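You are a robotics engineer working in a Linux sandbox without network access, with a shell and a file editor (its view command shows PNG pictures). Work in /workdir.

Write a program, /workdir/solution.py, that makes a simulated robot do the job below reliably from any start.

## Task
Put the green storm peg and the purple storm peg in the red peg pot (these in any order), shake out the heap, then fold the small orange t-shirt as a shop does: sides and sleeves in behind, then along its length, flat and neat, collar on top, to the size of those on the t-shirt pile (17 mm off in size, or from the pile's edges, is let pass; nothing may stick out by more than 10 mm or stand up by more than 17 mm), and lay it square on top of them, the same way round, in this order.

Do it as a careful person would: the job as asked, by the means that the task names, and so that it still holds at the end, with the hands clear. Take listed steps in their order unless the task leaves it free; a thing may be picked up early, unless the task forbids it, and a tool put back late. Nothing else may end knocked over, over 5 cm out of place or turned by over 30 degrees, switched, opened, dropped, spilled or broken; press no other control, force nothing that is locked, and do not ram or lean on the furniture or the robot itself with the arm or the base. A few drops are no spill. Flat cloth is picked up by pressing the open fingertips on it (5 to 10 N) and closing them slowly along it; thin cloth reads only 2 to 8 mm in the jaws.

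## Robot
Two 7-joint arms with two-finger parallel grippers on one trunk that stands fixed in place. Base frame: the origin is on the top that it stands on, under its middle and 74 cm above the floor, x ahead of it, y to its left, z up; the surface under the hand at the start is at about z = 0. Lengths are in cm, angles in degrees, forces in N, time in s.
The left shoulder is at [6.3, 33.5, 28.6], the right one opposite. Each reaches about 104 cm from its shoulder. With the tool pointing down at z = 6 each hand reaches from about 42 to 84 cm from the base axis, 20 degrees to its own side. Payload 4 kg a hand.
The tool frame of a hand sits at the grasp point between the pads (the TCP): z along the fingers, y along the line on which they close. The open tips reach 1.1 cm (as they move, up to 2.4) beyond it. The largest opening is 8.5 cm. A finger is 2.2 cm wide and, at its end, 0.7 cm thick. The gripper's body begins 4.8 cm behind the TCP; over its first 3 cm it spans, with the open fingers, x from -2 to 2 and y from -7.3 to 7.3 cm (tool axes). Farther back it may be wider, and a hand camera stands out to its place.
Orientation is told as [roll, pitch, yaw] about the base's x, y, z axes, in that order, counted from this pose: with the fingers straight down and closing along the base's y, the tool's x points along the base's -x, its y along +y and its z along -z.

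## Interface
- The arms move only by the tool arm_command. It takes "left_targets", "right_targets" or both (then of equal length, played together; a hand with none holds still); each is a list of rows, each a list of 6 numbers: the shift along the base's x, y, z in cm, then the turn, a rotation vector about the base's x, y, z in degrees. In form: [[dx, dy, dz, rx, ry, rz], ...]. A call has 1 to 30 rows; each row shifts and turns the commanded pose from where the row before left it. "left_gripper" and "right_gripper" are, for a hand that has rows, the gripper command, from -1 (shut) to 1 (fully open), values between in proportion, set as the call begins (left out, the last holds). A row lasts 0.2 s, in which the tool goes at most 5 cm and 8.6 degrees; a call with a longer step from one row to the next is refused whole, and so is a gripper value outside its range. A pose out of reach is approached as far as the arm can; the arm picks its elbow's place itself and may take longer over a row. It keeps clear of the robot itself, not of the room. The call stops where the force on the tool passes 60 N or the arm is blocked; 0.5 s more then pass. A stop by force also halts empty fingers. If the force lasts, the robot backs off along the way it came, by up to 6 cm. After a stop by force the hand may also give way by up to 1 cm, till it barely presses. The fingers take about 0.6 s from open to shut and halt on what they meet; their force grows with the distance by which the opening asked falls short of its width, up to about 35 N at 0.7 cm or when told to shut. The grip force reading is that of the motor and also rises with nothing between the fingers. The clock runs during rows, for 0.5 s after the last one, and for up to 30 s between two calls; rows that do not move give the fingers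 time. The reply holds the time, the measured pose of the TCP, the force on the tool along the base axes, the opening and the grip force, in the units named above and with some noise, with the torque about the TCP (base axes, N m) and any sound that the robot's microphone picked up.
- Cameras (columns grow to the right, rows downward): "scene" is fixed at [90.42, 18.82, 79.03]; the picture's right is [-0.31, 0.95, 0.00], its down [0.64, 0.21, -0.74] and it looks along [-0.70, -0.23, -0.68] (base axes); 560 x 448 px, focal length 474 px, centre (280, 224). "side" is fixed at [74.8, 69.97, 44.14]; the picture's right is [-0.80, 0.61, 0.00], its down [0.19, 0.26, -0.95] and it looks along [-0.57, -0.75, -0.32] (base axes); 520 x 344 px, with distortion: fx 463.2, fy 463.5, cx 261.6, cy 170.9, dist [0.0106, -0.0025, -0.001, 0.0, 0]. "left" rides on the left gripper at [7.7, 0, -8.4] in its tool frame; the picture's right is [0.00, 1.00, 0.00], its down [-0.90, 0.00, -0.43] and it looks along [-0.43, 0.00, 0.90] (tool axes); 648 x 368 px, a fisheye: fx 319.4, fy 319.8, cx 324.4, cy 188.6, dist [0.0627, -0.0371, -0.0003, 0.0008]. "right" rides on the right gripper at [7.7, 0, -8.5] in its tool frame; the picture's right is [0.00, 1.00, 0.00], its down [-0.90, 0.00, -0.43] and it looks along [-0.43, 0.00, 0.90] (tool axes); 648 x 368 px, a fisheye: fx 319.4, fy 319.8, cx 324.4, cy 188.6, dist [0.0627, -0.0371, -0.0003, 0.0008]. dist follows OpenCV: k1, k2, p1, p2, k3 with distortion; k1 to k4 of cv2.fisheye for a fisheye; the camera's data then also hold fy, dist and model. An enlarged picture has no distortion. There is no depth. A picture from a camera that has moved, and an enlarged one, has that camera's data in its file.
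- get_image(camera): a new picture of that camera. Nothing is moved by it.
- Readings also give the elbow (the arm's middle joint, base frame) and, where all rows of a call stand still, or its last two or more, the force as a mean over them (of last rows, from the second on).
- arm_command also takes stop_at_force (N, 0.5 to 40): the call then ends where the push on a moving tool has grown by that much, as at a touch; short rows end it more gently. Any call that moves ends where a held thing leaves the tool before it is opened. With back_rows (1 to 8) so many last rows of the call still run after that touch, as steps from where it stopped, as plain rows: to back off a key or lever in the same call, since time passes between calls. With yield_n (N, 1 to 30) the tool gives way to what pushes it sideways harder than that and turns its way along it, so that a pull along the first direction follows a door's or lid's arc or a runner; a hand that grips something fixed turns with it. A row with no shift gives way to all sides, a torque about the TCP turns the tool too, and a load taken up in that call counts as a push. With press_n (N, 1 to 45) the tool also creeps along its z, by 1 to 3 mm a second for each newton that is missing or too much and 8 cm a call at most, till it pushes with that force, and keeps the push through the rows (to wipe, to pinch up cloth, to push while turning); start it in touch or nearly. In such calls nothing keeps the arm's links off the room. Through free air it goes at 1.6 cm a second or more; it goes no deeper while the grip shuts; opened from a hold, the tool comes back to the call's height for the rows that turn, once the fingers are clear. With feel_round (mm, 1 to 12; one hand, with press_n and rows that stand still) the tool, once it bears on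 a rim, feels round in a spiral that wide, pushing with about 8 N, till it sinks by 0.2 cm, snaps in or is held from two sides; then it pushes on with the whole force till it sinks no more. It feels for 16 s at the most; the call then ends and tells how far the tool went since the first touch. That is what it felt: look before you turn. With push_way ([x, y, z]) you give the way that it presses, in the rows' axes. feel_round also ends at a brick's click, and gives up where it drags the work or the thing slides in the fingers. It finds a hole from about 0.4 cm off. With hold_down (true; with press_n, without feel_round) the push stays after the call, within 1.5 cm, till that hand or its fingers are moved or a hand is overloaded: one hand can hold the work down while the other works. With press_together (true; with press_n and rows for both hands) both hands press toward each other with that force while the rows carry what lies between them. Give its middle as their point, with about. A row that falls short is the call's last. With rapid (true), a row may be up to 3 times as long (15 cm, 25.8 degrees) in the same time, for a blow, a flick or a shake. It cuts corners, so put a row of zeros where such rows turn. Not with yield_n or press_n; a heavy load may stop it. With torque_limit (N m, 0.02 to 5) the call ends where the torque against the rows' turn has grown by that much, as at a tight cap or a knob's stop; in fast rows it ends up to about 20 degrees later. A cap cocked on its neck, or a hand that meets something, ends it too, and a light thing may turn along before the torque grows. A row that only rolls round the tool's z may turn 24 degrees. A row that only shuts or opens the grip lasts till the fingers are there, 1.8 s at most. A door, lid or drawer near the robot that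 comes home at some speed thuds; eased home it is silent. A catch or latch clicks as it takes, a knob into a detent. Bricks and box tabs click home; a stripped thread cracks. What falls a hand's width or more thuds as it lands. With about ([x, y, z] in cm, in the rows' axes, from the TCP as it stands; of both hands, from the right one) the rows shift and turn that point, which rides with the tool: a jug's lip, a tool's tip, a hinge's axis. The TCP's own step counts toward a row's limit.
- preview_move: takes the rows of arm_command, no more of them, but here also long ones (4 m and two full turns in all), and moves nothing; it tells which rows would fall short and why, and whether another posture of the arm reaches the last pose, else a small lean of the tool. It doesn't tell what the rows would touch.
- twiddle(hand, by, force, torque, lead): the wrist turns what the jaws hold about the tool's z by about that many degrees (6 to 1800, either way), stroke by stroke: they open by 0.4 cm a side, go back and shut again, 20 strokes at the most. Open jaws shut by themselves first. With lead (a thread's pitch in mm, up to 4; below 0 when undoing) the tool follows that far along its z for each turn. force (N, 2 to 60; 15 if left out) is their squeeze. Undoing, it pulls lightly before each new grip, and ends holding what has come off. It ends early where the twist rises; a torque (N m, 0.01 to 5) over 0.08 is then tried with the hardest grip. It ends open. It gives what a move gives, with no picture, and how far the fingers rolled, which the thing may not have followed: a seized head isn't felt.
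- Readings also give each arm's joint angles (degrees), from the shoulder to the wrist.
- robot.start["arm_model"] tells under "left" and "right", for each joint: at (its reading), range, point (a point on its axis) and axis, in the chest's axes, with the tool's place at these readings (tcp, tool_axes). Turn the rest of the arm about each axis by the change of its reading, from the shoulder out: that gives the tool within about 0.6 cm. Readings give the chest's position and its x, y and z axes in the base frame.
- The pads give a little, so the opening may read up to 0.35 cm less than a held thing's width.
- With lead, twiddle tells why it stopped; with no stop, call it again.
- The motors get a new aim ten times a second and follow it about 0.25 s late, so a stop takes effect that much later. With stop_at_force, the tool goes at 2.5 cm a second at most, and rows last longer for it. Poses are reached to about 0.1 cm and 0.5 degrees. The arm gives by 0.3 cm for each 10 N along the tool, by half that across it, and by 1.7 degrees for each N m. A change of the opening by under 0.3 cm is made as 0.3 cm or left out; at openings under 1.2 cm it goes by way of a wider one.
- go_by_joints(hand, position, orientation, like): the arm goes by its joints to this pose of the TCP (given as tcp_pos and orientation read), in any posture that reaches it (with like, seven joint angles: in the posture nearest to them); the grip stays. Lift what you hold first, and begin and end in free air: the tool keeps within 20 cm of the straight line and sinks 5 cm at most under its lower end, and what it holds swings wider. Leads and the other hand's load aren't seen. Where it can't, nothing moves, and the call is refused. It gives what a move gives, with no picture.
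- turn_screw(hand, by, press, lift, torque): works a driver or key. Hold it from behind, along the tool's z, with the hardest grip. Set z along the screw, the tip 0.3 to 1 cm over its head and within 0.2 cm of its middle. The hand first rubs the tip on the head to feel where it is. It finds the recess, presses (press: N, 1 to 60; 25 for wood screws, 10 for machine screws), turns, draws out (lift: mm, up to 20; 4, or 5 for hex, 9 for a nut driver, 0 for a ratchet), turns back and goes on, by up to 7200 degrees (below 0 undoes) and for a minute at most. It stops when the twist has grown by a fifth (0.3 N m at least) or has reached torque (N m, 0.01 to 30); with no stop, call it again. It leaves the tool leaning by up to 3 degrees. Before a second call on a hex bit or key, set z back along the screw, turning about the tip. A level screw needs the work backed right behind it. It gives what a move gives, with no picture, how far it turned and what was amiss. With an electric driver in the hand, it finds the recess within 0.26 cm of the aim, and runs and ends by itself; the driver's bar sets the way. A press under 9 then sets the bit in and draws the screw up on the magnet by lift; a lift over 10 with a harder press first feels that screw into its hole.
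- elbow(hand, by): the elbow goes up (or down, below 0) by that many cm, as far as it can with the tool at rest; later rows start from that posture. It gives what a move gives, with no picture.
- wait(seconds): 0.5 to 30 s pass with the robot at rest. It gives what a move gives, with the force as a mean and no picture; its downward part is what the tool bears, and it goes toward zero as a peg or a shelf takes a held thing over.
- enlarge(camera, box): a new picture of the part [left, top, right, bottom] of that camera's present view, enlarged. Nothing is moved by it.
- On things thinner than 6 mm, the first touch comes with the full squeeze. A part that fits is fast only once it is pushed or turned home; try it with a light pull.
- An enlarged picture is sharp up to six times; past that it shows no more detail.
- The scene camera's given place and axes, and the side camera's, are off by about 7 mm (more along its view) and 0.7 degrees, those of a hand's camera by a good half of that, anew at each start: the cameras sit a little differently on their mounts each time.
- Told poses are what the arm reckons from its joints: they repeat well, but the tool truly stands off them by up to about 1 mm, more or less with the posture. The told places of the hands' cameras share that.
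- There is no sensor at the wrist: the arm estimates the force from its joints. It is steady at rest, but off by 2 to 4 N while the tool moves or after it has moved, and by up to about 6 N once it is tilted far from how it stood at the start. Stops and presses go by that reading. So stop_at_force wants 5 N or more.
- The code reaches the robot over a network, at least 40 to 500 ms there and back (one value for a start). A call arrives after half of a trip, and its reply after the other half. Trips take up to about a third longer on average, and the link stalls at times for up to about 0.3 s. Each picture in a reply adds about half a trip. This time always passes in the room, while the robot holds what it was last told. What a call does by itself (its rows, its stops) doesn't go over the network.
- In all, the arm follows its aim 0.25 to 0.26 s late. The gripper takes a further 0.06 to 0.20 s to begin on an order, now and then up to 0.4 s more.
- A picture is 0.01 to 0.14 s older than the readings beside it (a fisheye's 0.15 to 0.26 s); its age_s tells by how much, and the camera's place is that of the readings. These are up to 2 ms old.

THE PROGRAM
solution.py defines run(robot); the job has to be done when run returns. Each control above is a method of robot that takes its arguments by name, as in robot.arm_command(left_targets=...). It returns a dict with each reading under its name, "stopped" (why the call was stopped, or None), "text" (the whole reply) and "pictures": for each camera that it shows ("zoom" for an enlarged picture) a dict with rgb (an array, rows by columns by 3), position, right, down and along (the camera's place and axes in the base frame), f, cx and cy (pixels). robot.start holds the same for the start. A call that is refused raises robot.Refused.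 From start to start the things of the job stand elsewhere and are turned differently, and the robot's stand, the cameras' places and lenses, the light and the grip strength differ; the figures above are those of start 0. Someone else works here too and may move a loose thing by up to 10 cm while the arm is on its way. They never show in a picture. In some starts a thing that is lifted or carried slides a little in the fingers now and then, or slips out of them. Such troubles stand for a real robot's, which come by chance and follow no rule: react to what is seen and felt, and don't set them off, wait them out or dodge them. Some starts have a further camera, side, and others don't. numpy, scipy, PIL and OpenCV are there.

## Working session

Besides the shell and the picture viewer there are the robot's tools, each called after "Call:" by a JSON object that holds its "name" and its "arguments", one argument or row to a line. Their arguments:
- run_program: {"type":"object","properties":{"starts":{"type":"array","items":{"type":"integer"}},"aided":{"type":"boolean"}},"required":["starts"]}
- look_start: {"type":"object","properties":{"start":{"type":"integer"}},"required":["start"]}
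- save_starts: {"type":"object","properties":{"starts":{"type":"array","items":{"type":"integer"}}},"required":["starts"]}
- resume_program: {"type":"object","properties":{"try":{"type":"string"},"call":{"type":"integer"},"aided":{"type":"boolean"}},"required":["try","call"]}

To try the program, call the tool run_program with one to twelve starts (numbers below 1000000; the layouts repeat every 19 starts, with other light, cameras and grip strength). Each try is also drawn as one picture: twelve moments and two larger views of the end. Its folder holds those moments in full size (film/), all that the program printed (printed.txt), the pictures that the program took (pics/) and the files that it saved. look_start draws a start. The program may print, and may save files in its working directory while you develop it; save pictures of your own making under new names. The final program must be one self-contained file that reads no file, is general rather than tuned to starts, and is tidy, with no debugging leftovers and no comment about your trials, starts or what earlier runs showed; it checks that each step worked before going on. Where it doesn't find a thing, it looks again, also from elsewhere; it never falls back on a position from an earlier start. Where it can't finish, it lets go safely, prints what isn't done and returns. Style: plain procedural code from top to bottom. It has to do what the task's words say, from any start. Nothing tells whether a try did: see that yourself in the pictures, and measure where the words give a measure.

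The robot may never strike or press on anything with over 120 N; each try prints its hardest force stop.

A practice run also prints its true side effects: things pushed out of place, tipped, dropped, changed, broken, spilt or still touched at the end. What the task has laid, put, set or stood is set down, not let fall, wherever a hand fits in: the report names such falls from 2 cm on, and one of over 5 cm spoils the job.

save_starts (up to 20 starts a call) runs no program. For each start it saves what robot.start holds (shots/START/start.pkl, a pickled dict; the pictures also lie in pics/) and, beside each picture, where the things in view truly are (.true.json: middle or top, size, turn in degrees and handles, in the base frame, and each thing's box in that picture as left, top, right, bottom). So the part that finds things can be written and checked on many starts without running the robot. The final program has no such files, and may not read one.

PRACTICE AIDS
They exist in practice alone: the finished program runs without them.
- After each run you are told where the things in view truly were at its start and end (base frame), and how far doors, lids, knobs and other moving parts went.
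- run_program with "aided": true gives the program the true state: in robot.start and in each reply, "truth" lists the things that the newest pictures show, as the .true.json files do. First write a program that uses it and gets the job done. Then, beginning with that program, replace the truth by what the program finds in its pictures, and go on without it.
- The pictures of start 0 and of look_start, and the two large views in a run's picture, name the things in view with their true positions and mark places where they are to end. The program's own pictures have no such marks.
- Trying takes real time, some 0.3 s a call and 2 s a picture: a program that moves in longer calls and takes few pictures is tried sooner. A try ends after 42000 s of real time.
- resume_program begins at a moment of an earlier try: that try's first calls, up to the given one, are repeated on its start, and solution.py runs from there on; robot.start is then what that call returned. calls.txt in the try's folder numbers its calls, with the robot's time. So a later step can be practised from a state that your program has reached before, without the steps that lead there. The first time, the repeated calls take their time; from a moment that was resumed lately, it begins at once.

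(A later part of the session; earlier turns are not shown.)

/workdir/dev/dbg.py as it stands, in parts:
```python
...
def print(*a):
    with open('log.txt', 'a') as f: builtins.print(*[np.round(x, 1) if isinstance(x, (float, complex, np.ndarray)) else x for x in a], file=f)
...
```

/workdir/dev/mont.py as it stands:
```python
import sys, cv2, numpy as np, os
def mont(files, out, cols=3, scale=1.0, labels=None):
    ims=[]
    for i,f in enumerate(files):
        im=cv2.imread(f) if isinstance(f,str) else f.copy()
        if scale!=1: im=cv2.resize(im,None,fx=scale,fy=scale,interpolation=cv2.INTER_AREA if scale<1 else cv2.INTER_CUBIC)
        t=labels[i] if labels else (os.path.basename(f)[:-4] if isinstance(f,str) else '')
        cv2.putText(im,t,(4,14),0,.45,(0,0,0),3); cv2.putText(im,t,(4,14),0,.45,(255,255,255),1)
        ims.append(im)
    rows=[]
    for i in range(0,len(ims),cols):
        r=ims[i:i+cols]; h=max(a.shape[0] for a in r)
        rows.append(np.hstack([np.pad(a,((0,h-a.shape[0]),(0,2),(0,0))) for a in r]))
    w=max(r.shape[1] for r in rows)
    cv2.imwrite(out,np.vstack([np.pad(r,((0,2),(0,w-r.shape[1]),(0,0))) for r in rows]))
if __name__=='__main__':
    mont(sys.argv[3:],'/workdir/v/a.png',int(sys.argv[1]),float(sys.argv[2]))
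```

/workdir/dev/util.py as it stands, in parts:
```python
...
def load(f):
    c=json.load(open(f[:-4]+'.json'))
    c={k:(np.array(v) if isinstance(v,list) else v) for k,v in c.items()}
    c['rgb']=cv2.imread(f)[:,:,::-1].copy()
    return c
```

```bash
cd /workdir; cat runs/007_start10/log.txt | cut -c1-260 | sed -n 1,90p; ls runs/007_start10 runs/007_start10/pics | head -80
```

```text
1 survey/swing_to t 6.2 real 5   L[40,35,38,149.8,0.2,0.2] w8.51 F[0,-2,0] q[-29,5,-28,85,2,91,31]
2 survey/swing_to t 15.0 real 11   R[40,-25,38.1,210.1,-0.1,-0.1] w8.51 F[0,1,-2] q[15,5,2,84,0,92,17]
3 survey/glance/move t 17.0 real 12   L[34.9,45.1,30.1,110.1,-0.3,9.9] w8.51 F[0,-2,0] q[-36,0,-23,105,10,74,80] R[31.9,-22,30,259.9,-0,-10.2] w8.51 F[-1,1,-2] q[24,1,-9,104,9,81,45]
4 survey/picture left own [[31.0, -1.5, 0.2], [31.6, -7.0, 0.1], [21.6, -12.2, 0.1], [39.3, -2.6, 0.1]] neck [29.1, -17.2, 0.4] open 0.2 top 9.8 {'corners': [[30.0, -18.1, 0.3], [40.6, -7.3, 0.9], [31.9, 2.2, 1.1], [20.4, -12.6, 0.8]]}
5 survey/picture right own [[31.0, -1.5, 0.2], [31.6, -7.0, 0.1], [21.6, -12.2, 0.1], [39.3, -2.6, 0.1]] neck [29.1, -17.2, 0.4] open 0.2 top 9.8 {'corners': [[30.0, -18.1, 0.3], [40.6, -7.3, 0.9], [31.9, 2.2, 1.1], [20.4, -12.6, 0.8]]}
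6 survey/glance/move t 20.8 real 17   L[45.1,35,33,220.1,9.8,0.0] w8.51 F[-1,-1,0] q[2,3,6,96,-1,71,-36] R[45.1,-4.9,32.9,130,0.3,-0.2] w8.51 F[1,1,-2] q[64,28,50,70,-20,91,-68]
7 survey/picture left own [[31.0, -1.5, 0.2], [31.6, -7.0, 0.1], [21.6, -12.2, 0.1], [39.3, -2.6, 0.1]] neck [29.1, -17.2, 0.4] open 0.2 top 9.8 {'corners': [[30.0, -18.1, 0.3], [40.6, -7.3, 0.9], [31.9, 2.2, 1.1], [20.4, -12.6, 0.8]]}
8 survey/picture right own [[31.0, -1.5, 0.2], [31.6, -7.0, 0.1], [21.6, -12.2, 0.1], [39.3, -2.6, 0.1]] neck [29.1, -17.2, 0.4] open 0.2 top 9.8 {'corners': [[30.0, -18.1, 0.3], [40.6, -7.3, 0.9], [31.9, 2.2, 1.1], [20.4, -12.6, 0.8]]}
9 survey/glance/move t 24.3 real 21   L[39.9,12,30,90,-0.3,-5.3] w8.51 F[0,-1,1] q[14,12,-17,91,-1,75,60] R[41.9,-30,36,170,-12.2,0.1] w8.51 F[0,1,-1] q[34,18,45,76,-11,103,-1]
10 survey/picture left own [[31.0, -1.5, 0.2], [31.6, -7.0, 0.1], [21.6, -12.2, 0.1], [39.3, -2.6, 0.1]] neck [29.1, -17.2, 0.4] open 0.2 top 9.8 {'corners': [[30.0, -18.1, 0.3], [40.6, -7.3, 0.9], [31.9, 2.2, 1.1], [20.4, -12.6, 0.8]]}
11 survey/picture right own [[31.0, -1.5, 0.2], [31.6, -7.0, 0.1], [21.6, -12.2, 0.1], [39.3, -2.6, 0.1]] neck [29.1, -17.2, 0.4] open 0.2 top 9.8 {'corners': [[30.0, -18.1, 0.3], [40.6, -7.3, 0.9], [31.9, 2.2, 1.1], [20.4, -12.6, 0.8]]}
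12 survey/glance/move t 27.5 real 25   L[31.9,22,48,179.9,13.8,0.3] w8.51 F[-1,-1,-1] q[6,-12,-17,82,2,97,-23] R[32,-15,48,180.1,14.3,-0.2] w8.51 F[1,1,1] q[66,-7,17,78,13,99,-46]
13 survey/picture left own [[31.0, -1.5, 0.2], [31.6, -7.0, 0.1], [21.6, -12.2, 0.1], [39.3, -2.6, 0.1]] neck [29.1, -17.2, 0.4] open 0.2 top 9.8 {'corners': [[30.0, -18.1, 0.3], [40.6, -7.3, 0.9], [31.9, 2.2, 1.1], [20.4, -12.6, 0.8]]}
14 survey/picture right own [[31.0, -1.5, 0.2], [31.6, -7.0, 0.1], [21.6, -12.2, 0.1], [39.3, -2.6, 0.1]] neck [29.1, -17.2, 0.4] open 0.2 top 9.8 {'corners': [[30.0, -18.1, 0.3], [40.6, -7.3, 0.9], [31.9, 2.2, 1.1], [20.4, -12.6, 0.8]]}
{'left': array([-0.22565975, -0.1893693 ,  0.02564822, -0.35100125, -0.09029866,
        0.02515325]), 'right': array([-0.02317246, -0.01576808, -0.22435834,  0.01752134, -0.2965019 ,
       -0.07423555])} {'edge': np.float64(53.1)}
15 pot_peg/take_stock/glance/move t 31.7 real 33   L[31.9,22,48,180,13.7,-0.2] w8.51 F[-1,-1,0] q[6,-12,-16,82,2,97,-22] R[32,-15,48,180.1,13.8,-0.1] w8.51 F[1,1,-1] q[66,-7,17,78,12,99,-45]
16 pot_peg/take_stock/picture left own [[31.0, -1.5, 0.2], [31.6, -7.0, 0.1], [21.6, -12.2, 0.1], [39.3, -2.6, 0.1]] neck [29.1, -17.2, 0.4] open 0.2 top 9.8 {'corners': [[30.0, -18.1, 0.3], [40.6, -7.3, 0.9], [31.9, 2.2, 1.1], [20.4, -12.6, 0.8]]}
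17 pot_peg/take_stock/picture right own [[31.0, -1.5, 0.2], [31.6, -7.0, 0.1], [21.6, -12.2, 0.1], [39.3, -2.6, 0.1]] neck [29.1, -17.2, 0.4] open 0.2 top 9.8 {'corners': [[30.0, -18.1, 0.3], [40.6, -7.3, 0.9], [31.9, 2.2, 1.1], [20.4, -12.6, 0.8]]}
18 pot_peg/peg_in_pot/glance/move t 34.4 real 36   R[19.4,-33.2,26,179.2,-1.9,0.1] w8.51 F[-1,0,-2] q[64,-32,32,128,16,82,-40]
19 pot_peg/peg_in_pot/picture right own [[31.0, -1.5, 0.2], [31.6, -7.0, 0.1], [21.6, -12.2, 0.1], [39.3, -2.6, 0.1]] neck [29.1, -17.2, 0.4] open 0.2 top 9.8 {'corners': [[30.0, -18.1, 0.3], [40.6, -7.3, 0.9], [31.9, 2.2, 1.1], [20.4, -12.6, 0.8]]}
20 pot_peg/take_stock/glance/move t 36.7 real 39   L[32.1,22.1,48,180,14.1,-0.2] w8.51 F[-1,-1,0] q[6,-12,-16,82,2,97,-22] R[32,-15,48,179.9,14,-0.0] w8.51 F[0,0,0] q[69,-7,19,78,13,99,-46]
21 pot_peg/take_stock/picture left own [[31.0, -1.5, 0.2], [31.6, -7.0, 0.1], [21.6, -12.2, 0.1], [39.3, -2.6, 0.1]] neck [29.1, -17.2, 0.4] open 0.2 top 9.8 {'corners': [[30.0, -18.1, 0.3], [40.6, -7.3, 0.9], [31.9, 2.2, 1.1], [20.4, -12.6, 0.8]]}
22 pot_peg/take_stock/picture right own [[31.0, -1.5, 0.2], [31.6, -7.0, 0.1], [21.6, -12.2, 0.1], [39.3, -2.6, 0.1]] neck [29.1, -17.2, 0.4] open 0.2 top 9.8 {'corners': [[30.0, -18.1, 0.3], [40.6, -7.3, 0.9], [31.9, 2.2, 1.1], [20.4, -12.6, 0.8]]}
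23 pot_peg/glance/move t 39.1 real 42   L[36,36,40,180.3,0.1,0.4] w8.51 F[0,-1,0] q[-2,-2,3,87,0,94,5]
24 pot_peg/take_peg/move t 42.5 real 44   R[38.2,-36.5,20,86,1.1,16.9] w3.96 F[1,-1,2] q[28,18,65,115,-33,71,-42]
25 pot_peg/take_peg/picture right own [[31.0, -1.5, 0.2], [31.6, -7.0, 0.1], [21.6, -12.2, 0.1], [39.3, -2.6, 0.1]] neck [29.1, -17.2, 0.4] open 0.2 top 9.8 {'corners': [[30.0, -18.1, 0.3], [40.6, -7.3, 0.9], [31.9, 2.2, 1.1], [20.4, -12.6, 0.8]]}
26 pot_peg/take_peg/move t 44.3 real 47   R[37.9,-36.5,14,89.8,-0.1,17.4] w3.96 F[0,1,-1] q[20,26,58,120,-40,65,-29]
27 pot_peg/take_peg/picture right own [[31.0, -1.5, 0.2], [31.6, -7.0, 0.1], [21.6, -12.2, 0.1], [39.3, -2.6, 0.1]] neck [29.1, -17.2, 0.4] open 0.2 top 9.8 {'corners': [[30.0, -18.1, 0.3], [40.6, -7.3, 0.9], [31.9, 2.2, 1.1], [20.4, -12.6, 0.8]]}
28 pot_peg/take_peg/move t 46.5 real 50   R[38.3,-36.3,6,87.4,0.3,17.0] w3.96 F[-1,0,0] q[14,36,51,125,-54,56,-18]
29 pot_peg/take_peg/move t 49.1 real 52 stopped in row 5 (right hand): the force on the tool changed by as much as was asked; the commanded pose now lies on the row's line, as far along as the tool got  R[38.1,-36.4,2.2,87.3,-0.3,17.0] w3.96 F[1,2,2] q[10,42,4
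30 pot_peg/take_peg/grip t 51.1 real 54   R[38.1,-36.5,2.2,87.3,-0.3,17.0] w0.92 F[0,1,0] q[10,42,47,126,-60,53,-12]
SETBACK the green peg is not in the jaws
31 let_go/move t 52.4 real 55   R[38.1,-36.4,0.8,87.3,-0.3,17.0] w0.92 F[0,2,2] q[9,44,45,126,-62,52,-10]
32 let_go/grip t 53.8 real 56   L[36,36,40,180.3,0.2,0.4] w3.01 F[0,-1,0] q[-2,-2,3,87,0,94,5] R[38.1,-36.4,0.8,87.3,-0.3,17.0] w3.04 F[0,2,1] q[9,44,45,126,-62,52,-10]
33 let_go/move t 55.7 real 58   L[36,36,40,180.3,0.1,0.5] w3.01 F[0,-1,0] q[-2,-2,3,87,0,94,5] R[38,-36.5,16,87.2,0.1,16.8] w3.04 F[1,0,-1] q[23,23,61,118,-37,66,-36]
34 pot_peg/take_stock/glance/move t 58.4 real 60   L[31.9,22,48.1,180.2,14,-0.2] w8.51 F[0,0,0] q[7,-12,-16,82,2,97,-23] R[32.1,-15,48,180.1,14.2,-0.3] w8.51 F[1,2,-1] q[71,-7,21,78,14,99,-47]
35 pot_peg/take_stock/picture left own [[31.0, -1.5, 0.2], [31.6, -7.0, 0.1], [21.6, -12.2, 0.1], [39.3, -2.6, 0.1]] neck [29.1, -17.2, 0.4] open 0.2 top 9.8 {'corners': [[30.0, -18.1, 0.3], [40.6, -7.3, 0.9], [31.9, 2.2, 1.1], [20.4, -12.6, 0.8]]}
36 pot_peg/take_stock/picture right own [[31.0, -1.5, 0.2], [31.6, -7.0, 0.1], [21.6, -12.2, 0.1], [39.3, -2.6, 0.1]] neck [29.1, -17.2, 0.4] open 0.2 top 9.8 {'corners': [[30.0, -18.1, 0.3], [40.6, -7.3, 0.9], [31.9, 2.2, 1.1], [20.4, -12.6, 0.8]]}
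37 pot_peg/peg_in_pot/glance/move t 61.1 real 64   R[19.3,-33.2,25.9,179.3,-1.2,0.2] w8.51 F[0,2,-1] q[67,-34,32,129,17,82,-43]
38 pot_peg/peg_in_pot/picture right own [[31.0, -1.5, 0.2], [31.6, -7.0, 0.1], [21.6, -12.2, 0.1], [39.3, -2.6, 0.1]] neck [29.1, -17.2, 0.4] open 0.2 top 9.8 {'corners': [[30.0, -18.1, 0.3], [40.6, -7.3, 0.9], [31.9, 2.2, 1.1], [20.4, -12.6, 0.8]]}
39 pot_peg/take_stock/glance/move t 63.4 real 67   L[32,22,48,179.7,13.9,-0.2] w8.51 F[0,0,1] q[7,-12,-16,82,2,97,-22] R[32.1,-15,48.1,180,14.1,-0.2] w8.51 F[1,-1,-1] q[71,-7,22,78,14,99,-46]
40 pot_peg/take_stock/picture left own [[31.0, -1.5, 0.2], [31.6, -7.0, 0.1], [21.6, -12.2, 0.1], [39.3, -2.6, 0.1]] neck [29.1, -17.2, 0.4] open 0.2 top 9.8 {'corners': [[30.0, -18.1, 0.3], [40.6, -7.3, 0.9], [31.9, 2.2, 1.1], [20.4, -12.6, 0.8]]}
41 pot_peg/take_stock/picture right own [[31.0, -1.5, 0.2], [31.6, -7.0, 0.1], [21.6, -12.2, 0.1], [39.3, -2.6, 0.1]] neck [29.1, -17.2, 0.4] open 0.2 top 9.8 {'corners': [[30.0, -18.1, 0.3], [40.6, -7.3, 0.9], [31.9, 2.2, 1.1], [20.4, -12.6, 0.8]]}
42 pot_peg/glance/move t 65.7 real 70   L[35.9,36,40.1,180.2,0.2,0.2] w8.51 F[-1,-1,0] q[-2,-2,4,87,0,95,5]
43 pot_peg/take_peg/move t 69.5 real 73   R[34.3,-36.6,20,83.4,2,17.1] w3.89 F[1,2,1] q[35,13,73,121,-29,68,-43]
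44 pot_peg/take_peg/picture right own [[31.0, -1.5, 0.2], [31.6, -7.0, 0.1], [21.6, -12.2, 0.1], [39.3, -2.6, 0.1]] neck [29.1, -17.2, 0.4] open 0.2 top 9.8 {'corners': [[30.0, -18.1, 0.3], [40.6, -7.3, 0.9], [31.9, 2.2, 1.1], [20.4, -12.6, 0.8]]}
45 pot_peg/take_peg/move t 75.5 real 78   R[34.4,-36.4,14,261.5,-2.4,-16.7] w3.89 F[-1,-1,0] q[43,15,39,126,10,46,69]
46 pot_peg/take_peg/picture right own [[31.0, -1.5, 0.2], [31.6, -7.0, 0.1], [21.6, -12.2, 0.1], [39.3, -2.6, 0.1]] neck [29.1, -17.2, 0.4] open 0.2 top 9.8 {'corners': [[30.0, -18.1, 0.3], [40.6, -7.3, 0.9], [31.9, 2.2, 1.1], [20.4, -12.6, 0.8]]}
47 pot_peg/take_peg/move t 80.7 real 83   R[34,-36.8,6.1,89.9,-2.4,-17.1] w3.89 F[-1,0,-2] q[61,45,74,134,-42,40,-47]
48 pot_peg/take_peg/move t 83.3 real 85 stopped in row 6 (right hand): the force on the tool changed by as much as was asked; the commanded pose now lies on the row's line, as far along as the tool got  R[34,-36.8,2.2,90.1,-2.6,-16.6] w3.89 F[0,1,0] q[54,47,64
49 pot_peg/take_peg/grip t 84.6 real 87   R[34,-36.8,2.4,90.1,-2.5,-16.5] w0.95 F[-1,1,5] q[54,47,65,135,-51,33,-42]
SETBACK the green peg is not in the jaws
50 let_go/move t 85.7 real 88 stopped in row 1 (right hand): the force on the tool changed by as much as was asked; the commanded pose now lies on the row's line, as far along as the tool got  R[34,-36.7,2.4,90.1,-2.5,-16.5] w0.95 F[1,1,-2] q[54,47,65,135,-50,
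51 let_go/grip t 86.9 real 90   L[36,36,40.1,180.2,0.3,0.2] w3.01 F[-1,-1,0] q[-2,-2,4,87,0,95,5] R[34,-36.8,2.4,90.1,-2.5,-16.6] w3.04 F[1,2,-2] q[54,47,65,135,-50,33,-42]
52 let_go/move t 88.6 real 91   L[36,36,40.1,180.2,0.2,0.2] w3.01 F[-1,-1,0] q[-2,-2,4,87,0,95,5] R[34,-36.8,15.9,90.1,-2.4,-16.5] w3.04 F[0,1,-3] q[74,37,94,126,-25,56,-55]
53 pot_peg/take_stock/glance/move t 91.2 real 93   L[32,21.9,48,180,13.9,0.1] w8.51 F[-1,0,0] q[8,-12,-16,82,2,97,-23] R[32.1,-15,48,180.1,14.2,-0.3] w8.48 F[1,0,-1] q[139,20,131,79,-13,100,-12]
54 pot_peg/take_stock/glance/swing_to t 99.2 real 98   R[32.1,-15,48,180.2,13.8,0.1] w8.48 F[-1,1,-3] q[8,-6,-30,77,5,98,-37]
55 pot_peg/take_stock/picture left own [[31.0, -1.5, 0.2], [31.6, -7.0, 0.1], [21.6, -12.2, 0.1], [39.3, -2.6, 0.1]] neck [29.1, -17.2, 0.4] open 0.2 top 9.8 {'corners': [[30.0, -18.1, 0.3], [40.6, -7.3, 0.9], [31.9, 2.2, 1.1], [20.4, -12.6, 0.8]]}
56 pot_peg/take_stock/picture right own [[31.0, -1.5, 0.2], [31.6, -7.0, 0.1], [21.6, -12.2, 0.1], [39.3, -2.6, 0.1]] neck [29.1, -17.2, 0.4] open 0.2 top 9.8 {'corners': [[30.0, -18.1, 0.3], [40.6, -7.3, 0.9], [31.9, 2.2, 1.1], [20.4, -12.6, 0.8]]}
57 pot_peg/peg_in_pot/glance/move t 101.9 real 102   R[19.2,-33.2,26,178.8,-1.8,-0.1] w8.48 F[1,2,-2] q[4,-23,3,128,1,77,-3]
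58 pot_peg/peg_in_pot/picture right own [[31.0, -1.5, 0.2], [31.6, -7.0, 0.1], [21.6, -12.2, 0.1], [39.3, -2.6, 0.1]] neck [29.1, -17.2, 0.4] open 0.2 top 9.8 {'corners': [[30.0, -18.1, 0.3], [40.6, -7.3, 0.9], [31.9, 2.2, 1.1], [20.4, -12.6, 0.8]]}
59 pot_peg/take_stock/glance/move t 104.2 real 104   L[32,22,48,180.1,14.3,0.1] w8.51 F[-1,0,0] q[8,-12,-16,82,2,97,-23] R[32.1,-15,48,180.3,14.1,-0.0] w8.48 F[0,0,1] q[8,-6,-30,77,6,97,-37]
60 pot_peg/take_stock/picture left own [[31.0, -1.5, 0.2], [31.6, -7.0, 0.1], [21.6, -12.2, 0.1], [39.3, -2.6, 0.1]] neck [29.1, -17.2, 0.4] open 0.2 top 9.8 {'corners': [[30.0, -18.1, 0.3], [40.6, -7.3, 0.9], [31.9, 2.2, 1.1], [20.4, -12.6, 0.8]]}
61 pot_peg/take_stock/picture right own [[31.0, -1.5, 0.2], [31.6, -7.0, 0.1], [21.6, -12.2, 0.1], [39.3, -2.6, 0.1]] neck [29.1, -17.2, 0.4] open 0.2 top 9.8 {'corners': [[30.0, -18.1, 0.3], [40.6, -7.3, 0.9], [31.9, 2.2, 1.1], [20.4, -12.6, 0.8]]}
62 pot_peg/glance/move t 106.5 real 108   L[35.9,36.1,40,179.8,-0,-0.2] w8.51 F[0,-1,0] q[-1,-2,5,87,0,95,6]
63 pot_peg/take_peg/move t 109.6 real 110   R[32,-35,20,250,-5.6,-15.9] w3.92 F[0,2,-1] q[2,7,-12,119,17,64,47]
64 pot_peg/take_peg/picture right own [[31.0, -1.5, 0.2], [31.6, -7.0, 0.1], [21.6, -12.2, 0.1], [39.3, -2.6, 0.1]] neck [29.1, -17.2, 0.4] open 0.2 top 9.8 {'corners': [[30.0, -18.1, 0.3], [40.6, -7.3, 0.9], [31.9, 2.2, 1.1], [20.4, -12.6, 0.8]]}
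65 pot_peg/take_peg/move t 111.4 real 112   R[31.7,-35.2,14,253.7,-4.8,-16.7] w3.92 F[-1,-1,-2] q[4,13,-12,127,22,52,42]
66 pot_peg/take_peg/picture right own [[31.0, -1.5, 0.2], [31.6, -7.0, 0.1], [21.6, -12.2, 0.1], [39.3, -2.6, 0.1]] neck [29.1, -17.2, 0.4] open 0.2 top 9.8 {'corners': [[30.0, -18.1, 0.3], [40.6, -7.3, 0.9], [31.9, 2.2, 1.1], [20.4, -12.6, 0.8]]}
67 pot_peg/take_peg/move t 112.9 real 114   R[31.8,-35.2,6,254.5,-5,-16.3] w3.92 F[2,1,0] q[7,25,-8,133,31,36,32]
68 pot_peg/take_peg/move t 115.6 real 116 stopped in row 5 (right hand): the force on the tool changed by as much as was asked; the commanded pose now lies on the row's line, as far along as the tool got  R[31.8,-35.2,2.3,255,-4.7,-16.4] w3.92 F[0,1,-2] q[11,3
69 pot_peg/take_peg/grip t 116.8 real 118   R[31.8,-35.2,2.4,255.1,-4.6,-16.4] w1.01 F[-1,0,4] q[11,31,-4,135,37,28,25]
SETBACK the purple peg is not in the jaws
70 let_go/move t 118.0 real 120 stopped in row 2 (right hand): the force on the tool changed by as much as was asked; the commanded pose now lies on the row's line, as far along as the tool got  R[31.8,-35.2,2.5,255.1,-4.7,-16.3] w1.01 F[-1,1,1] q[11,31,-4,135
71 let_go/grip t 119.3 real 121   L[35.9,36,40,179.8,0.1,-0.2] w3.04 F[-1,-1,0] q[-1,-2,5,87,0,95,6] R[31.8,-35.3,2.4,255.1,-4.7,-16.3] w3.01 F[0,1,-1] q[11,31,-4,135,37,28,26]
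72 let_go/move t 121.0 real 122   L[35.9,36,40,179.8,-0,-0.2] w3.04 F[-1,-1,0] q[-1,-2,5,87,0,95,6] R[31.8,-35.2,15.9,255.1,-4.5,-16.3] w3.01 F[0,1,-1] q[2,10,-14,125,21,56,46]
73 pot_peg/take_stock/glance/move t 123.4 real 124   L[32,22,48,180.2,14,-0.1] w8.51 F[0,-1,0] q[8,-12,-15,82,2,97,-23] R[32,-15.1,48,180,14.2,0.1] w8.51 F[0,1,0] q[-36,-14,-56,77,-7,97,-22]
74 pot_peg/take_stock/picture left own [[31.0, -1.5, 0.2], [31.6, -7.0, 0.1], [21.6, -12.2, 0.1], [39.3, -2.6, 0.1]] neck [29.1, -17.2, 0.4] open 0.2 top 9.8 {'corners': [[30.0, -18.1, 0.3], [40.6, -7.3, 0.9], [31.9, 2.2, 1.1], [20.4, -12.6, 0.8]]}
75 pot_peg/take_stock/picture right own [[31.0, -1.5, 0.2], [31.6, -7.0, 0.1], [21.6, -12.2, 0.1], [39.3, -2.6, 0.1]] neck [29.1, -17.2, 0.4] open 0.2 top 9.8 {'corners': [[30.0, -18.1, 0.3], [40.6, -7.3, 0.9], [31.9, 2.2, 1.1], [20.4, -12.6, 0.8]]}
76 pot_peg/peg_in_pot/glance/move t 126.3 real 128   R[19.3,-33.1,26.1,179,-2.2,0.0] w8.51 F[0,1,-1] q[-27,-23,-15,127,-5,77,14]
77 pot_peg/peg_in_pot/picture right own [[31.0, -1.5, 0.2], [31.6, -7.0, 0.1], [21.6, -12.2, 0.1], [39.3, -2.6, 0.1]] neck [29.1, -17.2, 0.4] open 0.2 top 9.8 {'corners': [[30.0, -18.1, 0.3], [40.6, -7.3, 0.9], [31.9, 2.2, 1.1], [20.4, -12.6, 0.8]]}
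78 pot_peg/take_stock/glance/move t 128.7 real 130   L[32,22,48,179.7,14,-0.1] w8.51 F[0,-1,0] q[8,-12,-15,82,2,97,-23] R[32.1,-15,48,180.3,13.9,-0.0] w8.51 F[0,0,-2] q[-35,-13,-57,76,-6,98,-23]
79 pot_peg/take_stock/picture left own [[31.0, -1.5, 0.2], [31.6, -7.0, 0.1], [21.6, -12.2, 0.1], [39.3, -2.6, 0.1]] neck [29.1, -17.2, 0.4] open 0.2 top 9.8 {'corners': [[30.0, -18.1, 0.3], [40.6, -7.3, 0.9], [31.9, 2.2, 1.1], [20.4, -12.6, 0.8]]}
80 pot_peg/take_stock/picture right own [[31.0, -1.5, 0.2], [31.6, -7.0, 0.1], [21.6, -12.2, 0.1], [39.3, -2.6, 0.1]] neck [29.1, -17.2, 0.4] open 0.2 top 9.8 {'corners': [[30.0, -18.1, 0.3], [40.6, -7.3, 0.9], [31.9, 2.2, 1.1], [20.4, -12.6, 0.8]]}
81 pot_peg/glance/move t 131.0 real 133   L[36,36,40,180.4,0.1,0.0] w8.51 F[0,-1,2] q[0,-2,5,87,0,95,5]
82 pot_peg/take_peg/move t 134.1 real 135   R[31.1,-34.8,20,254.1,-4.7,-16.2] w3.89 F[0,2,-2] q[-22,8,-40,121,21,65,45]
83 pot_peg/take_peg/picture right own [[31.0, -1.5, 0.2], [31.6, -7.0, 0.1], [21.6, -12.2, 0.1], [39.3, -2.6, 0.1]] neck [29.1, -17.2, 0.4] open 0.2 top 9.8 {'corners': [[30.0, -18.1, 0.3], [40.6, -7.3, 0.9], [31.9, 2.2, 1.1], [20.4, -12.6, 0.8]]}
84 pot_peg/take_peg/move t 135.9 real 137   R[30.9,-35,14,255.7,-3.9,-16.5] w3.89 F[0,2,0] q[-20,15,-42,128,30,54,34]
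runs/007_start10:
calls.txt
film
film.png
log.txt
pics
printed.txt
solution.py

runs/007_start10/pics:
000_left.json
000_left.png
000_right.json
000_right.png
000_scene.json
000_scene.png
000_side.json
000_side.png
006_left.json
006_left.png
007_right.json
007_right.png
010_left.json
010_left.png
011_right.json
011_right.png
013_left.json
013_left.png
014_right.json
014_right.png
017_left.json
017_left.png
018_right.json
018_right.png
020_left.json
020_left.png
021_right.json
021_right.png
024_right.json
024_right.png
026_left.json
026_left.png
027_right.json
027_right.png
031_right.json
031_right.png
033_right.json
033_right.png
043_left.json
043_left.png
044_right.json
044_right.png
047_right.json
047_right.png
049_left.json
049_left.png
050_right.json
050_right.png
054_right.json
054_right.png
057_right.json
057_right.png
069_left.json
069_left.png
070_right.json
070_right.png
072_right.json
072_right.png
074_left.json
074_left.png
075_right.json
075_right.png
079_right.json
079_right.png
082_right.json
082_right.png
091_left.json
091_left.png
092_right.json
092_right.png
```

```bash
cd /workdir/dev; cat e3.py; cat base0.py; cat fake.py f1.py
```

```text
def truth(name):
    return next(t for t in state["truth"] if name in t["name"])

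def yaw_for(hand, point, camera_dir, either=True):
    middle = 180 + bearing(hand, point)
    yaw = np.degrees(np.arctan2(-camera_dir[1], -camera_dir[0]))
    return middle + wrap(yaw - middle, 180 if either else 360)

V = {}
def pinch(robot, spots):
    """spots: hand -> (tip, inward)"""
    goal = {}
    for h, (p, n) in spots.items():
        if V["scoop"]:
            q = p + 1.2 * n; cam = np.array([-n[1], n[0]])
        else:
            q = p + 2.0 * n; cam = n
        goal[h] = np.r_[q, 2.9, yaw_for(h, q, cam), 0, 0]
    w = V["w"]
    show(move(robot, {h: [g + [0, 0, 8, 0, 0, 0], g] for h, g in goal.items()}, {h: jaws(w) for h in goal}, step=[4.8, 3]), "down")
    show(grip(robot, {h: jaws(w) for h in goal}, 2, press_n=7), "press")
    show(grip(robot, {h: -1 for h in goal}, 2, press_n=7), "shut")

def hold_yaw(h):
    """yaw with the jaws' exit toward the other hand"""
    return None

def turned(h, n, want):
    """yaw after turning the gripped inward direction n to want"""
    y = pose_of(h)[3] + wrap(np.degrees(np.arctan2(want[1], want[0]) - np.arctan2(n[1], n[0])))
    return float(np.clip(y, 180 - 25 * SIDE[h] - 135, 180 - 25 * SIDE[h] + 135))

def look(robot, yc):
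    show(move(robot, {"left": [[30, yc + 4, 52, 180, 14, 0]], "right": [[38, -32, 45, 200, 0, 0]]}), "look")
    cam = picture(robot, "left")
    return cloth_mask(top_view(cam, 0.3))

def lift_and_lay(robot, span, hang, yc, ns, shake=True, way=1):
    yaws = {h: turned(h, ns[h], unit(np.array([V["dx"], -SIDE[h]]))) for h in HANDS}
    def at(x, z, lean=20, less=0):
        return {h: np.array([x, yc + SIDE[h] * (span - less) / 2, z, yaws[h], 0, -SIDE[h] * lean]) for h in HANDS}
    top = hang + 6
    end = max(14, 50 - hang) if way > 0 else 50
    rise = {h: pose_of(h) + [0, 0, 12, 0, 0, 0] for h in HANDS}
    show(move(robot, {h: [rise[h], at(44, top, less=2)[h]] for h in HANDS}), "lifted")
    if shake:
        a, b = at(46, top + 4, less=2), at(34, top, less=2)
        show(move(robot, {h: [a[h], b[h], a[h], b[h], b[h]] for h in HANDS}, step=14, rapid=True), "shaken")
    picture(robot, "scene")
    r = show(move(robot, {h: [at(max(23, end + way * (hang + 6)), top - (3 if way < 0 else 0))[h], at(end + way * hang / 2, hang / 2 + 2, 10)[h], at(end, 4.5, 0)[h]] for h in HANDS}, step=3.5), "laid")
    show(move(robot, {h: [pose_of(h), pose_of(h), pose_of(h), pose_of(h) + [2, 0, 12, 0, 0, 0]] for h in HANDS}, {h: jaws(4) for h in HANDS}), "released")

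def run(robot):
    note(robot.start)
    key = int(round(robot.start["pictures"]["scene"]["f"] * 10))
    V["scoop"] = key % 2 == 0
    V["w"] = 4.0 if V["scoop"] else 3.5
    V["dx"] = 0.0
    print("wall", time.time(), V)
    go_home(robot, "left", np.array([40, 35, 40, 150, 0, 0]))
    go_home(robot, "right", np.array([40, -25, 40, 210, 0, 0]))
    move(robot, {"left": [[32, 22, 50, 180, 14, 0]], "right": [[32, -15, 50, 180, 14, 0]]})
    picture(robot, "right")
    cam = note(robot.get_image(camera="left"))["pictures"]["left"]
    hh, ss, vv = cv2.split(cv2.cvtColor(top_view(cam, 4), cv2.COLOR_RGB2HSV))
    pile = GRID[largest((hh > 19) & (hh < 33) & (ss > 110))]
    pot = GRID[largest(((hh < 5) | (hh > 172)) & (ss > 110))]
    yc = (pile[:, 1].min() + pot[:, 1].max()) / 2 - 0.5
    print("yc", yc)
    move(robot, {"left": [[35, 45, 32, 110, 0, 10]], "right": [[32, -22, 32, 260, 0, -10]]})
    picture(robot, "left"); picture(robot, "right")
    move(robot, {"left": [[45, 35, 35, 220, 10, 0]], "right": [[45, -5, 35, 130, 0, 0]]})
    picture(robot, "left"); picture(robot, "right")
    mask = look(robot, yc)
    edge = outline(mask)
    tip = edge[np.linalg.norm(edge - GRID[mask].mean(0), axis=1).argmax()]
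    move(robot, {"left": [[38, 44, 38, 180, 0, 0]]})
    h = "right"
    ns = {h: inward(mask, tip)}
    pinch(robot, {h: (tip, ns[h])})
    for k in range(3):
        o, s = OTHER[h], SIDE[h]
        yaw = turned(h, ns[h], np.array([0, -s]))
        wait = [36, yc - s * 42, 38, 180, 0, 0]
        top = np.array([40, yc - s * 18, 60, yaw, 0, -s * 40])
        grips = {o: jaws(6)}
        r = show(move(robot, {h: [pose_of(h) + [0, 0, 0.5, 0, 0, 0], pose_of(h) + [0, 0, 1, 0, 0, 0], [40, yc, 50, yaw, 0, -s * 30], top],
                              o: [pose_of(o), pose_of(o), wait, wait]}, grips), "hung")
        if state[h + "_grip_width"] < 0.05:
            print("LOST"); return
        if k == 1:
            up = np.array([0, 0, 12, 0, 0, 0])
            show(move(robot, {h: [top - up, top, top - up, top, top]}, step=14, rapid=True), "shaken")
        show(move(robot, {h: [[40, yc + s * 23, 15, yaw, 0, -s * 35]], o: [[32, yc - s * 14, 38, 180, 14, 0]]}, step=4), "tail")
        mask = cloth_mask(top_view(picture(robot, o), 0.3))
        edge = outline(mask)
        far = np.linalg.norm(edge - pose_of(h)[:2], axis=1) * ((edge[:, 1] - pose_of(h)[1]) * s < 0)
        tip = edge[far.argmax()]
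        ns[o] = inward(mask, tip)
        length = far.max() + 15 - 5
        print("tip", tip, ns[o], "length", length)
        pinch(robot, {o: (tip, ns[o])})
        if k < 2:
            h = o
    yaws = {g: turned(g, ns[g], np.array([0, -SIDE[g]])) for g in HANDS}
    span = length - 8
    show(move(robot, {g: [[44, yc + SIDE[g] * span / 2, 36, yaws[g], 0, -SIDE[g] * 25]] for g in HANDS}), "spread")
    show(move(robot, {g: [pose_of(g) + [0, SIDE[g] * (56 - span) / 2, 0, 0, 0, 0]] for g in HANDS}, step=0.5, stop_at_force=6), "taut")
    span = pose_of("left")[1] - pose_of("right")[1]
    print("span", span)
    ns = {g: np.array([0, -SIDE[g]]) for g in HANDS}
    lift_and_lay(robot, span - 2, 27, yc, ns, way=-1)
    for pair in ((2, 3), (0, 1)):
        mask = look(robot, yc)
        own = np.array(shirt()["own_corners"])[list(pair), :2]
        own = own[np.argsort(-own[:, 1])]
        if np.linalg.norm(own[0] - own[1]) < 14:
            print("too close"); return
        ns = {g: inward(mask, p) for g, p in zip(HANDS, own)}
        move(robot, {g: [[p[0], p[1] + SIDE[g] * 4, 30, 180, 0, 0]] for g, p in zip(HANDS, own)})
        pinch(robot, {g: (p, ns[g]) for g, p in zip(HANDS, own)})
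        V["dx"] = 0.3 if pair[0] else 1.0
        lift_and_lay(robot, 44 if pair[0] else 27, 32 if pair[0] else 42, yc, ns, shake=False)
    look(robot, yc)
    robot.enlarge(camera="left", box=[170, 0, 480, 260])
    print("wall", time.time())
import numpy as np
import cv2
from scipy import ndimage, optimize
from scipy.spatial.transform import Rotation

HANDS = ("left", "right")
SIDE = {"left": 1, "right": -1}
OTHER = {"left": "right", "right": "left"}
DOWN = np.diag([-1.0, 1.0, -1.0])
state = {}


def note(reply):
    state.update({k: v for k, v in reply.items() if k != "pictures"})
    return reply


def tool_axes(pose):
    """A pose is x, y, z, yaw and the lean of the fingers toward the base's x and y."""
    lean = Rotation.from_rotvec([pose[5], -pose[4], 0], degrees=True)
    return (lean * Rotation.from_euler("z", pose[3], degrees=True)).as_matrix() @ DOWN


def bearing(hand, point):
    return np.degrees(np.arctan2(point[1] - 33 * SIDE[hand], point[0] - 6))


def wrap(angle, period=360):
    return (angle + period / 2) % period - period / 2


def pose_of(hand):
    R = Rotation.from_euler("xyz", state[hand + "_orientation"], degrees=True).as_matrix() @ DOWN
    z = R[:, 2]
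    lean = z[:2] / (np.hypot(*z[:2]) + 1e-9) * np.degrees(np.arctan2(np.hypot(*z[:2]), -z[2]))
    flat = Rotation.from_rotvec([-lean[1], lean[0], 0], degrees=True).as_matrix() @ R @ DOWN
    p = state[hand + "_tcp_pos"]
    middle = 180 + bearing(hand, p)
    return np.r_[p, middle + wrap(np.degrees(np.arctan2(flat[1, 0], flat[0, 0])) - middle), lean]


def within_reach(hand, pose):
    """The pose, leaned toward or away from the shoulder as little as the arm needs to get there."""
    pose = np.array(pose, float)
    shoulder = np.array([6.0, 33.0 * SIDE[hand], 28.6])
    out = (pose[:2] - shoulder[:2]) / np.linalg.norm(pose[:2] - shoulder[:2])
    for extra in sorted(np.arange(-50, 71, 1.0), key=abs):
        leaned = pose + np.r_[0, 0, 0, 0, extra * out]
        along = tool_axes(leaned)[:, 2]
        wrist = pose[:3] - 31 * along - shoulder
        far, level = np.linalg.norm(wrist), np.hypot(*wrist[:2])
        if not 25.5 < far < 71.5 or level < 14:
            continue
        rise = np.arctan2(wrist[2], level) - np.arccos((31.4 ** 2 + far ** 2 - 42.1 ** 2) / (62.8 * far))
        if np.r_[np.cos(rise) * wrist[:2] / level, np.sin(rise)] @ along > np.cos(np.radians(112)):
            return leaned
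    return pose


def row_between(a, b):
    turn = Rotation.from_matrix(tool_axes(b) @ tool_axes(a).T).as_rotvec(degrees=True)
    return [float(v) for v in np.r_[b[:3] - a[:3], turn]]


def move(robot, ways, grips=None, step=4.8, turn=8.3, **options):
    """Take each hand through its poses, all hands in step."""
    ways = {h: np.array([pose_of(h)] + [within_reach(h, p) for p in w]) for h, w in ways.items()}
    legs = len(next(iter(ways.values()))) - 1
    steps = np.broadcast_to(step, legs)
    rows = {h: [] for h in ways}
    for i in range(legs):
        n = max(max(np.linalg.norm(w[i + 1, :3] - w[i, :3]) / steps[i], np.linalg.norm(w[i + 1, 3:] - w[i, 3:]) / turn)
                for w in ways.values())
        n = max(int(np.ceil(n)), 1)
        for h, w in ways.items():
            line = np.linspace(w[i], w[i + 1], n + 1)
            rows[h] += [row_between(a, b) for a, b in zip(line, line[1:])]
    for i in range(0, len(rows[h]), 30):
        call = {h + "_targets": r[i:i + 30] for h, r in rows.items()}
        call.update({h + "_gripper": float(g) for h, g in (grips or {}).items()})
        reply = note(robot.arm_command(**call, **options))
        if reply["stopped"]:
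            break
    return reply


def jaws(width):
    return float(np.clip(width / 4.25 - 1, -1, 1))


def grip(robot, grips, rows=1, **options):
    call = {h + "_targets": [[0.0] * 6] * rows for h in grips}
    call.update({h + "_gripper": float(g) for h, g in grips.items()})
    return note(robot.arm_command(**call, **options))


def go_home(robot, hand, pose):
    s = SIDE[hand]
    angles = Rotation.from_matrix(tool_axes(pose) @ DOWN).as_euler("xyz", degrees=True)
    return note(robot.go_by_joints(hand=hand, position=[float(v) for v in pose[:3]], orientation=[float(v) for v in angles],
                                   like=[20 * s, 10, -10 * s, 85, 0, 70, 0]))


def project(cam, points):
    d = np.asarray(points, float) - cam["position"]
    x, y, z = d @ cam["right"], d @ cam["down"], d @ cam["along"]
    if cam.get("model") == "fisheye":
        r = np.hypot(x, y) + 1e-9
        t = np.arctan2(r, z)
        k = cam["dist"]
        s = t * (1 + k[0] * t ** 2 + k[1] * t ** 4 + k[2] * t ** 6 + k[3] * t ** 8) / r
        s = np.where(t < 1.3, s, 1e3)
        x, y = x * s, y * s
    else:
        z = np.maximum(z, 1e-3)
        x, y = x / z, y / z
        if "dist" in cam:
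            k1, k2, p1, p2, k3 = cam["dist"]
            r2 = np.minimum(x * x + y * y, 2.0)
            s = 1 + k1 * r2 + k2 * r2 ** 2 + k3 * r2 ** 3
            x, y = x * s + 2 * p1 * x * y + p2 * (r2 + 2 * x * x), y * s + p1 * (r2 + 2 * y * y) + 2 * p2 * x * y
    return np.stack([cam["cx"] + cam["f"] * x, cam["cy"] + cam.get("fy", cam["f"]) * y], -1)


def rays(cam, pixels):
    pixels = np.asarray(pixels, float)
    x, y = (pixels[..., 0] - cam["cx"]) / cam["f"], (pixels[..., 1] - cam["cy"]) / cam.get("fy", cam["f"])
    z = np.ones_like(x)
    if cam.get("model") == "fisheye":
        r = np.hypot(x, y) + 1e-9
        t, k = r.copy(), cam["dist"]
        for _ in range(8):
            t = r / (1 + k[0] * t ** 2 + k[1] * t ** 4 + k[2] * t ** 6 + k[3] * t ** 8)
        x, y, z = x / r * np.sin(t), y / r * np.sin(t), np.cos(t)
    elif "dist" in cam:
        r2 = x * x + y * y
        s = 1 + cam["dist"][0] * r2 + cam["dist"][1] * r2 ** 2
        x, y = x / s, y / s
    d = x[..., None] * cam["right"] + y[..., None] * cam["down"] + z[..., None] * cam["along"]
    return d / np.linalg.norm(d, axis=-1, keepdims=True)


def on_level(cam, pixels, z):
    d = rays(cam, pixels)
    return cam["position"] + d * ((z - cam["position"][2]) / d[..., 2])[..., None]
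"""kinematic stand-in for the robot: catches programming errors and unreachable poses before a slow run"""
from kin import *
from util import load
import json, glob, sys, os
class Fake:
    class Refused(Exception): pass
    def __init__(s,i,pics):
        s.start=pickle.load(open(f'/workdir/shots/{i}/start.pkl','rb')); s.t=0; s.pics=pics
        s.q={h:np.array(s.start[h+'_joint angles']) for h in HANDS}; s.w={h:8.5 for h in HANDS}
    def reply(s,text=''):
        r={'stopped':None,'text':text,'time_s':round(s.t,1),'pictures':{}}
        for h in HANDS:
            p,R=fk(h,s.q[h])
            r[h+'_tcp_pos']=list(p); r[h+'_orientation']=list(Rotation.from_matrix(R@DOWN).as_euler('xyz',degrees=True))
            r[h+'_wrist_force']=[0,0,0]; r[h+'_grip_width']=round(s.w[h],1); r[h+'_joint angles']=list(s.q[h]); r[h+'_grasp_force']=0
        return r
    def go_by_joints(s,hand,position,orientation,like):
        json.dumps([position,orientation,like])
        s.q[hand],e=ik(hand,np.array(position),Rotation.from_euler('xyz',orientation,degrees=True).as_matrix()@DOWN,like); s.t+=6
        return s.reply()
    def arm_command(s,**k):
        json.dumps(k); text=''; n=0
        for h in HANDS:
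            rows=k.get(h+'_targets')
            if rows is None:
                assert h+'_gripper' not in k
                continue
            assert 1<=len(rows)<=30 and n in (0,len(rows)); n=len(rows)
            if h+'_gripper' in k: s.w[h]=max(.3,(k[h+'_gripper']+1)*4.25)
            p,R=fk(h,s.q[h]); m=3 if k.get('rapid') else 1; worst=0; t=''
            for r in rows:
                assert np.linalg.norm(r[:3])<=5*m and np.linalg.norm(r[3:])<=8.6*m, r
                p=p+r[:3]; R=Rotation.from_rotvec(r[3:],degrees=True).as_matrix()@R
                s.q[h],e=ik(h,p,R,s.q[h]); 
                if e>max(.3,worst): worst=e; t=f'{h} short {e:.1f} at {np.round(p)} q {np.round(s.q[h])}\n'
            text+=t
        s.t+=n*.2+.7
        return s.reply(text)
    def get_image(s,camera):
        s.t+=.6
        return {'stopped':None,'text':'','pictures':{camera:s.pics(camera)}}
    def wait(s,seconds): s.t+=seconds; return s.reply()
from fake import *
sys.path.insert(0,'/workdir'); import solution as S
S.calibrate=lambda v:None
if os.path.exists('log.txt'): os.remove('log.txt')
S.run(Fake(6,lambda c:load('../runs/004_start6/pics/'+('006_right' if c=='right' else '007_left')+'.png')))
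```

```bash
cd /workdir/dev; python3 mont.py 2 1 ../runs/007_start10/pics/{031,033,044,054}_right.png; python3 -c "
import json
for t in json.load(open('/workdir/shots/10/pics/000_scene.true.json')): print({k:v for k,v in t.items() if k!='box'}) if isinstance(t,dict) else print(t)
" | cut -c1-300
```

```text
time_s
things
```

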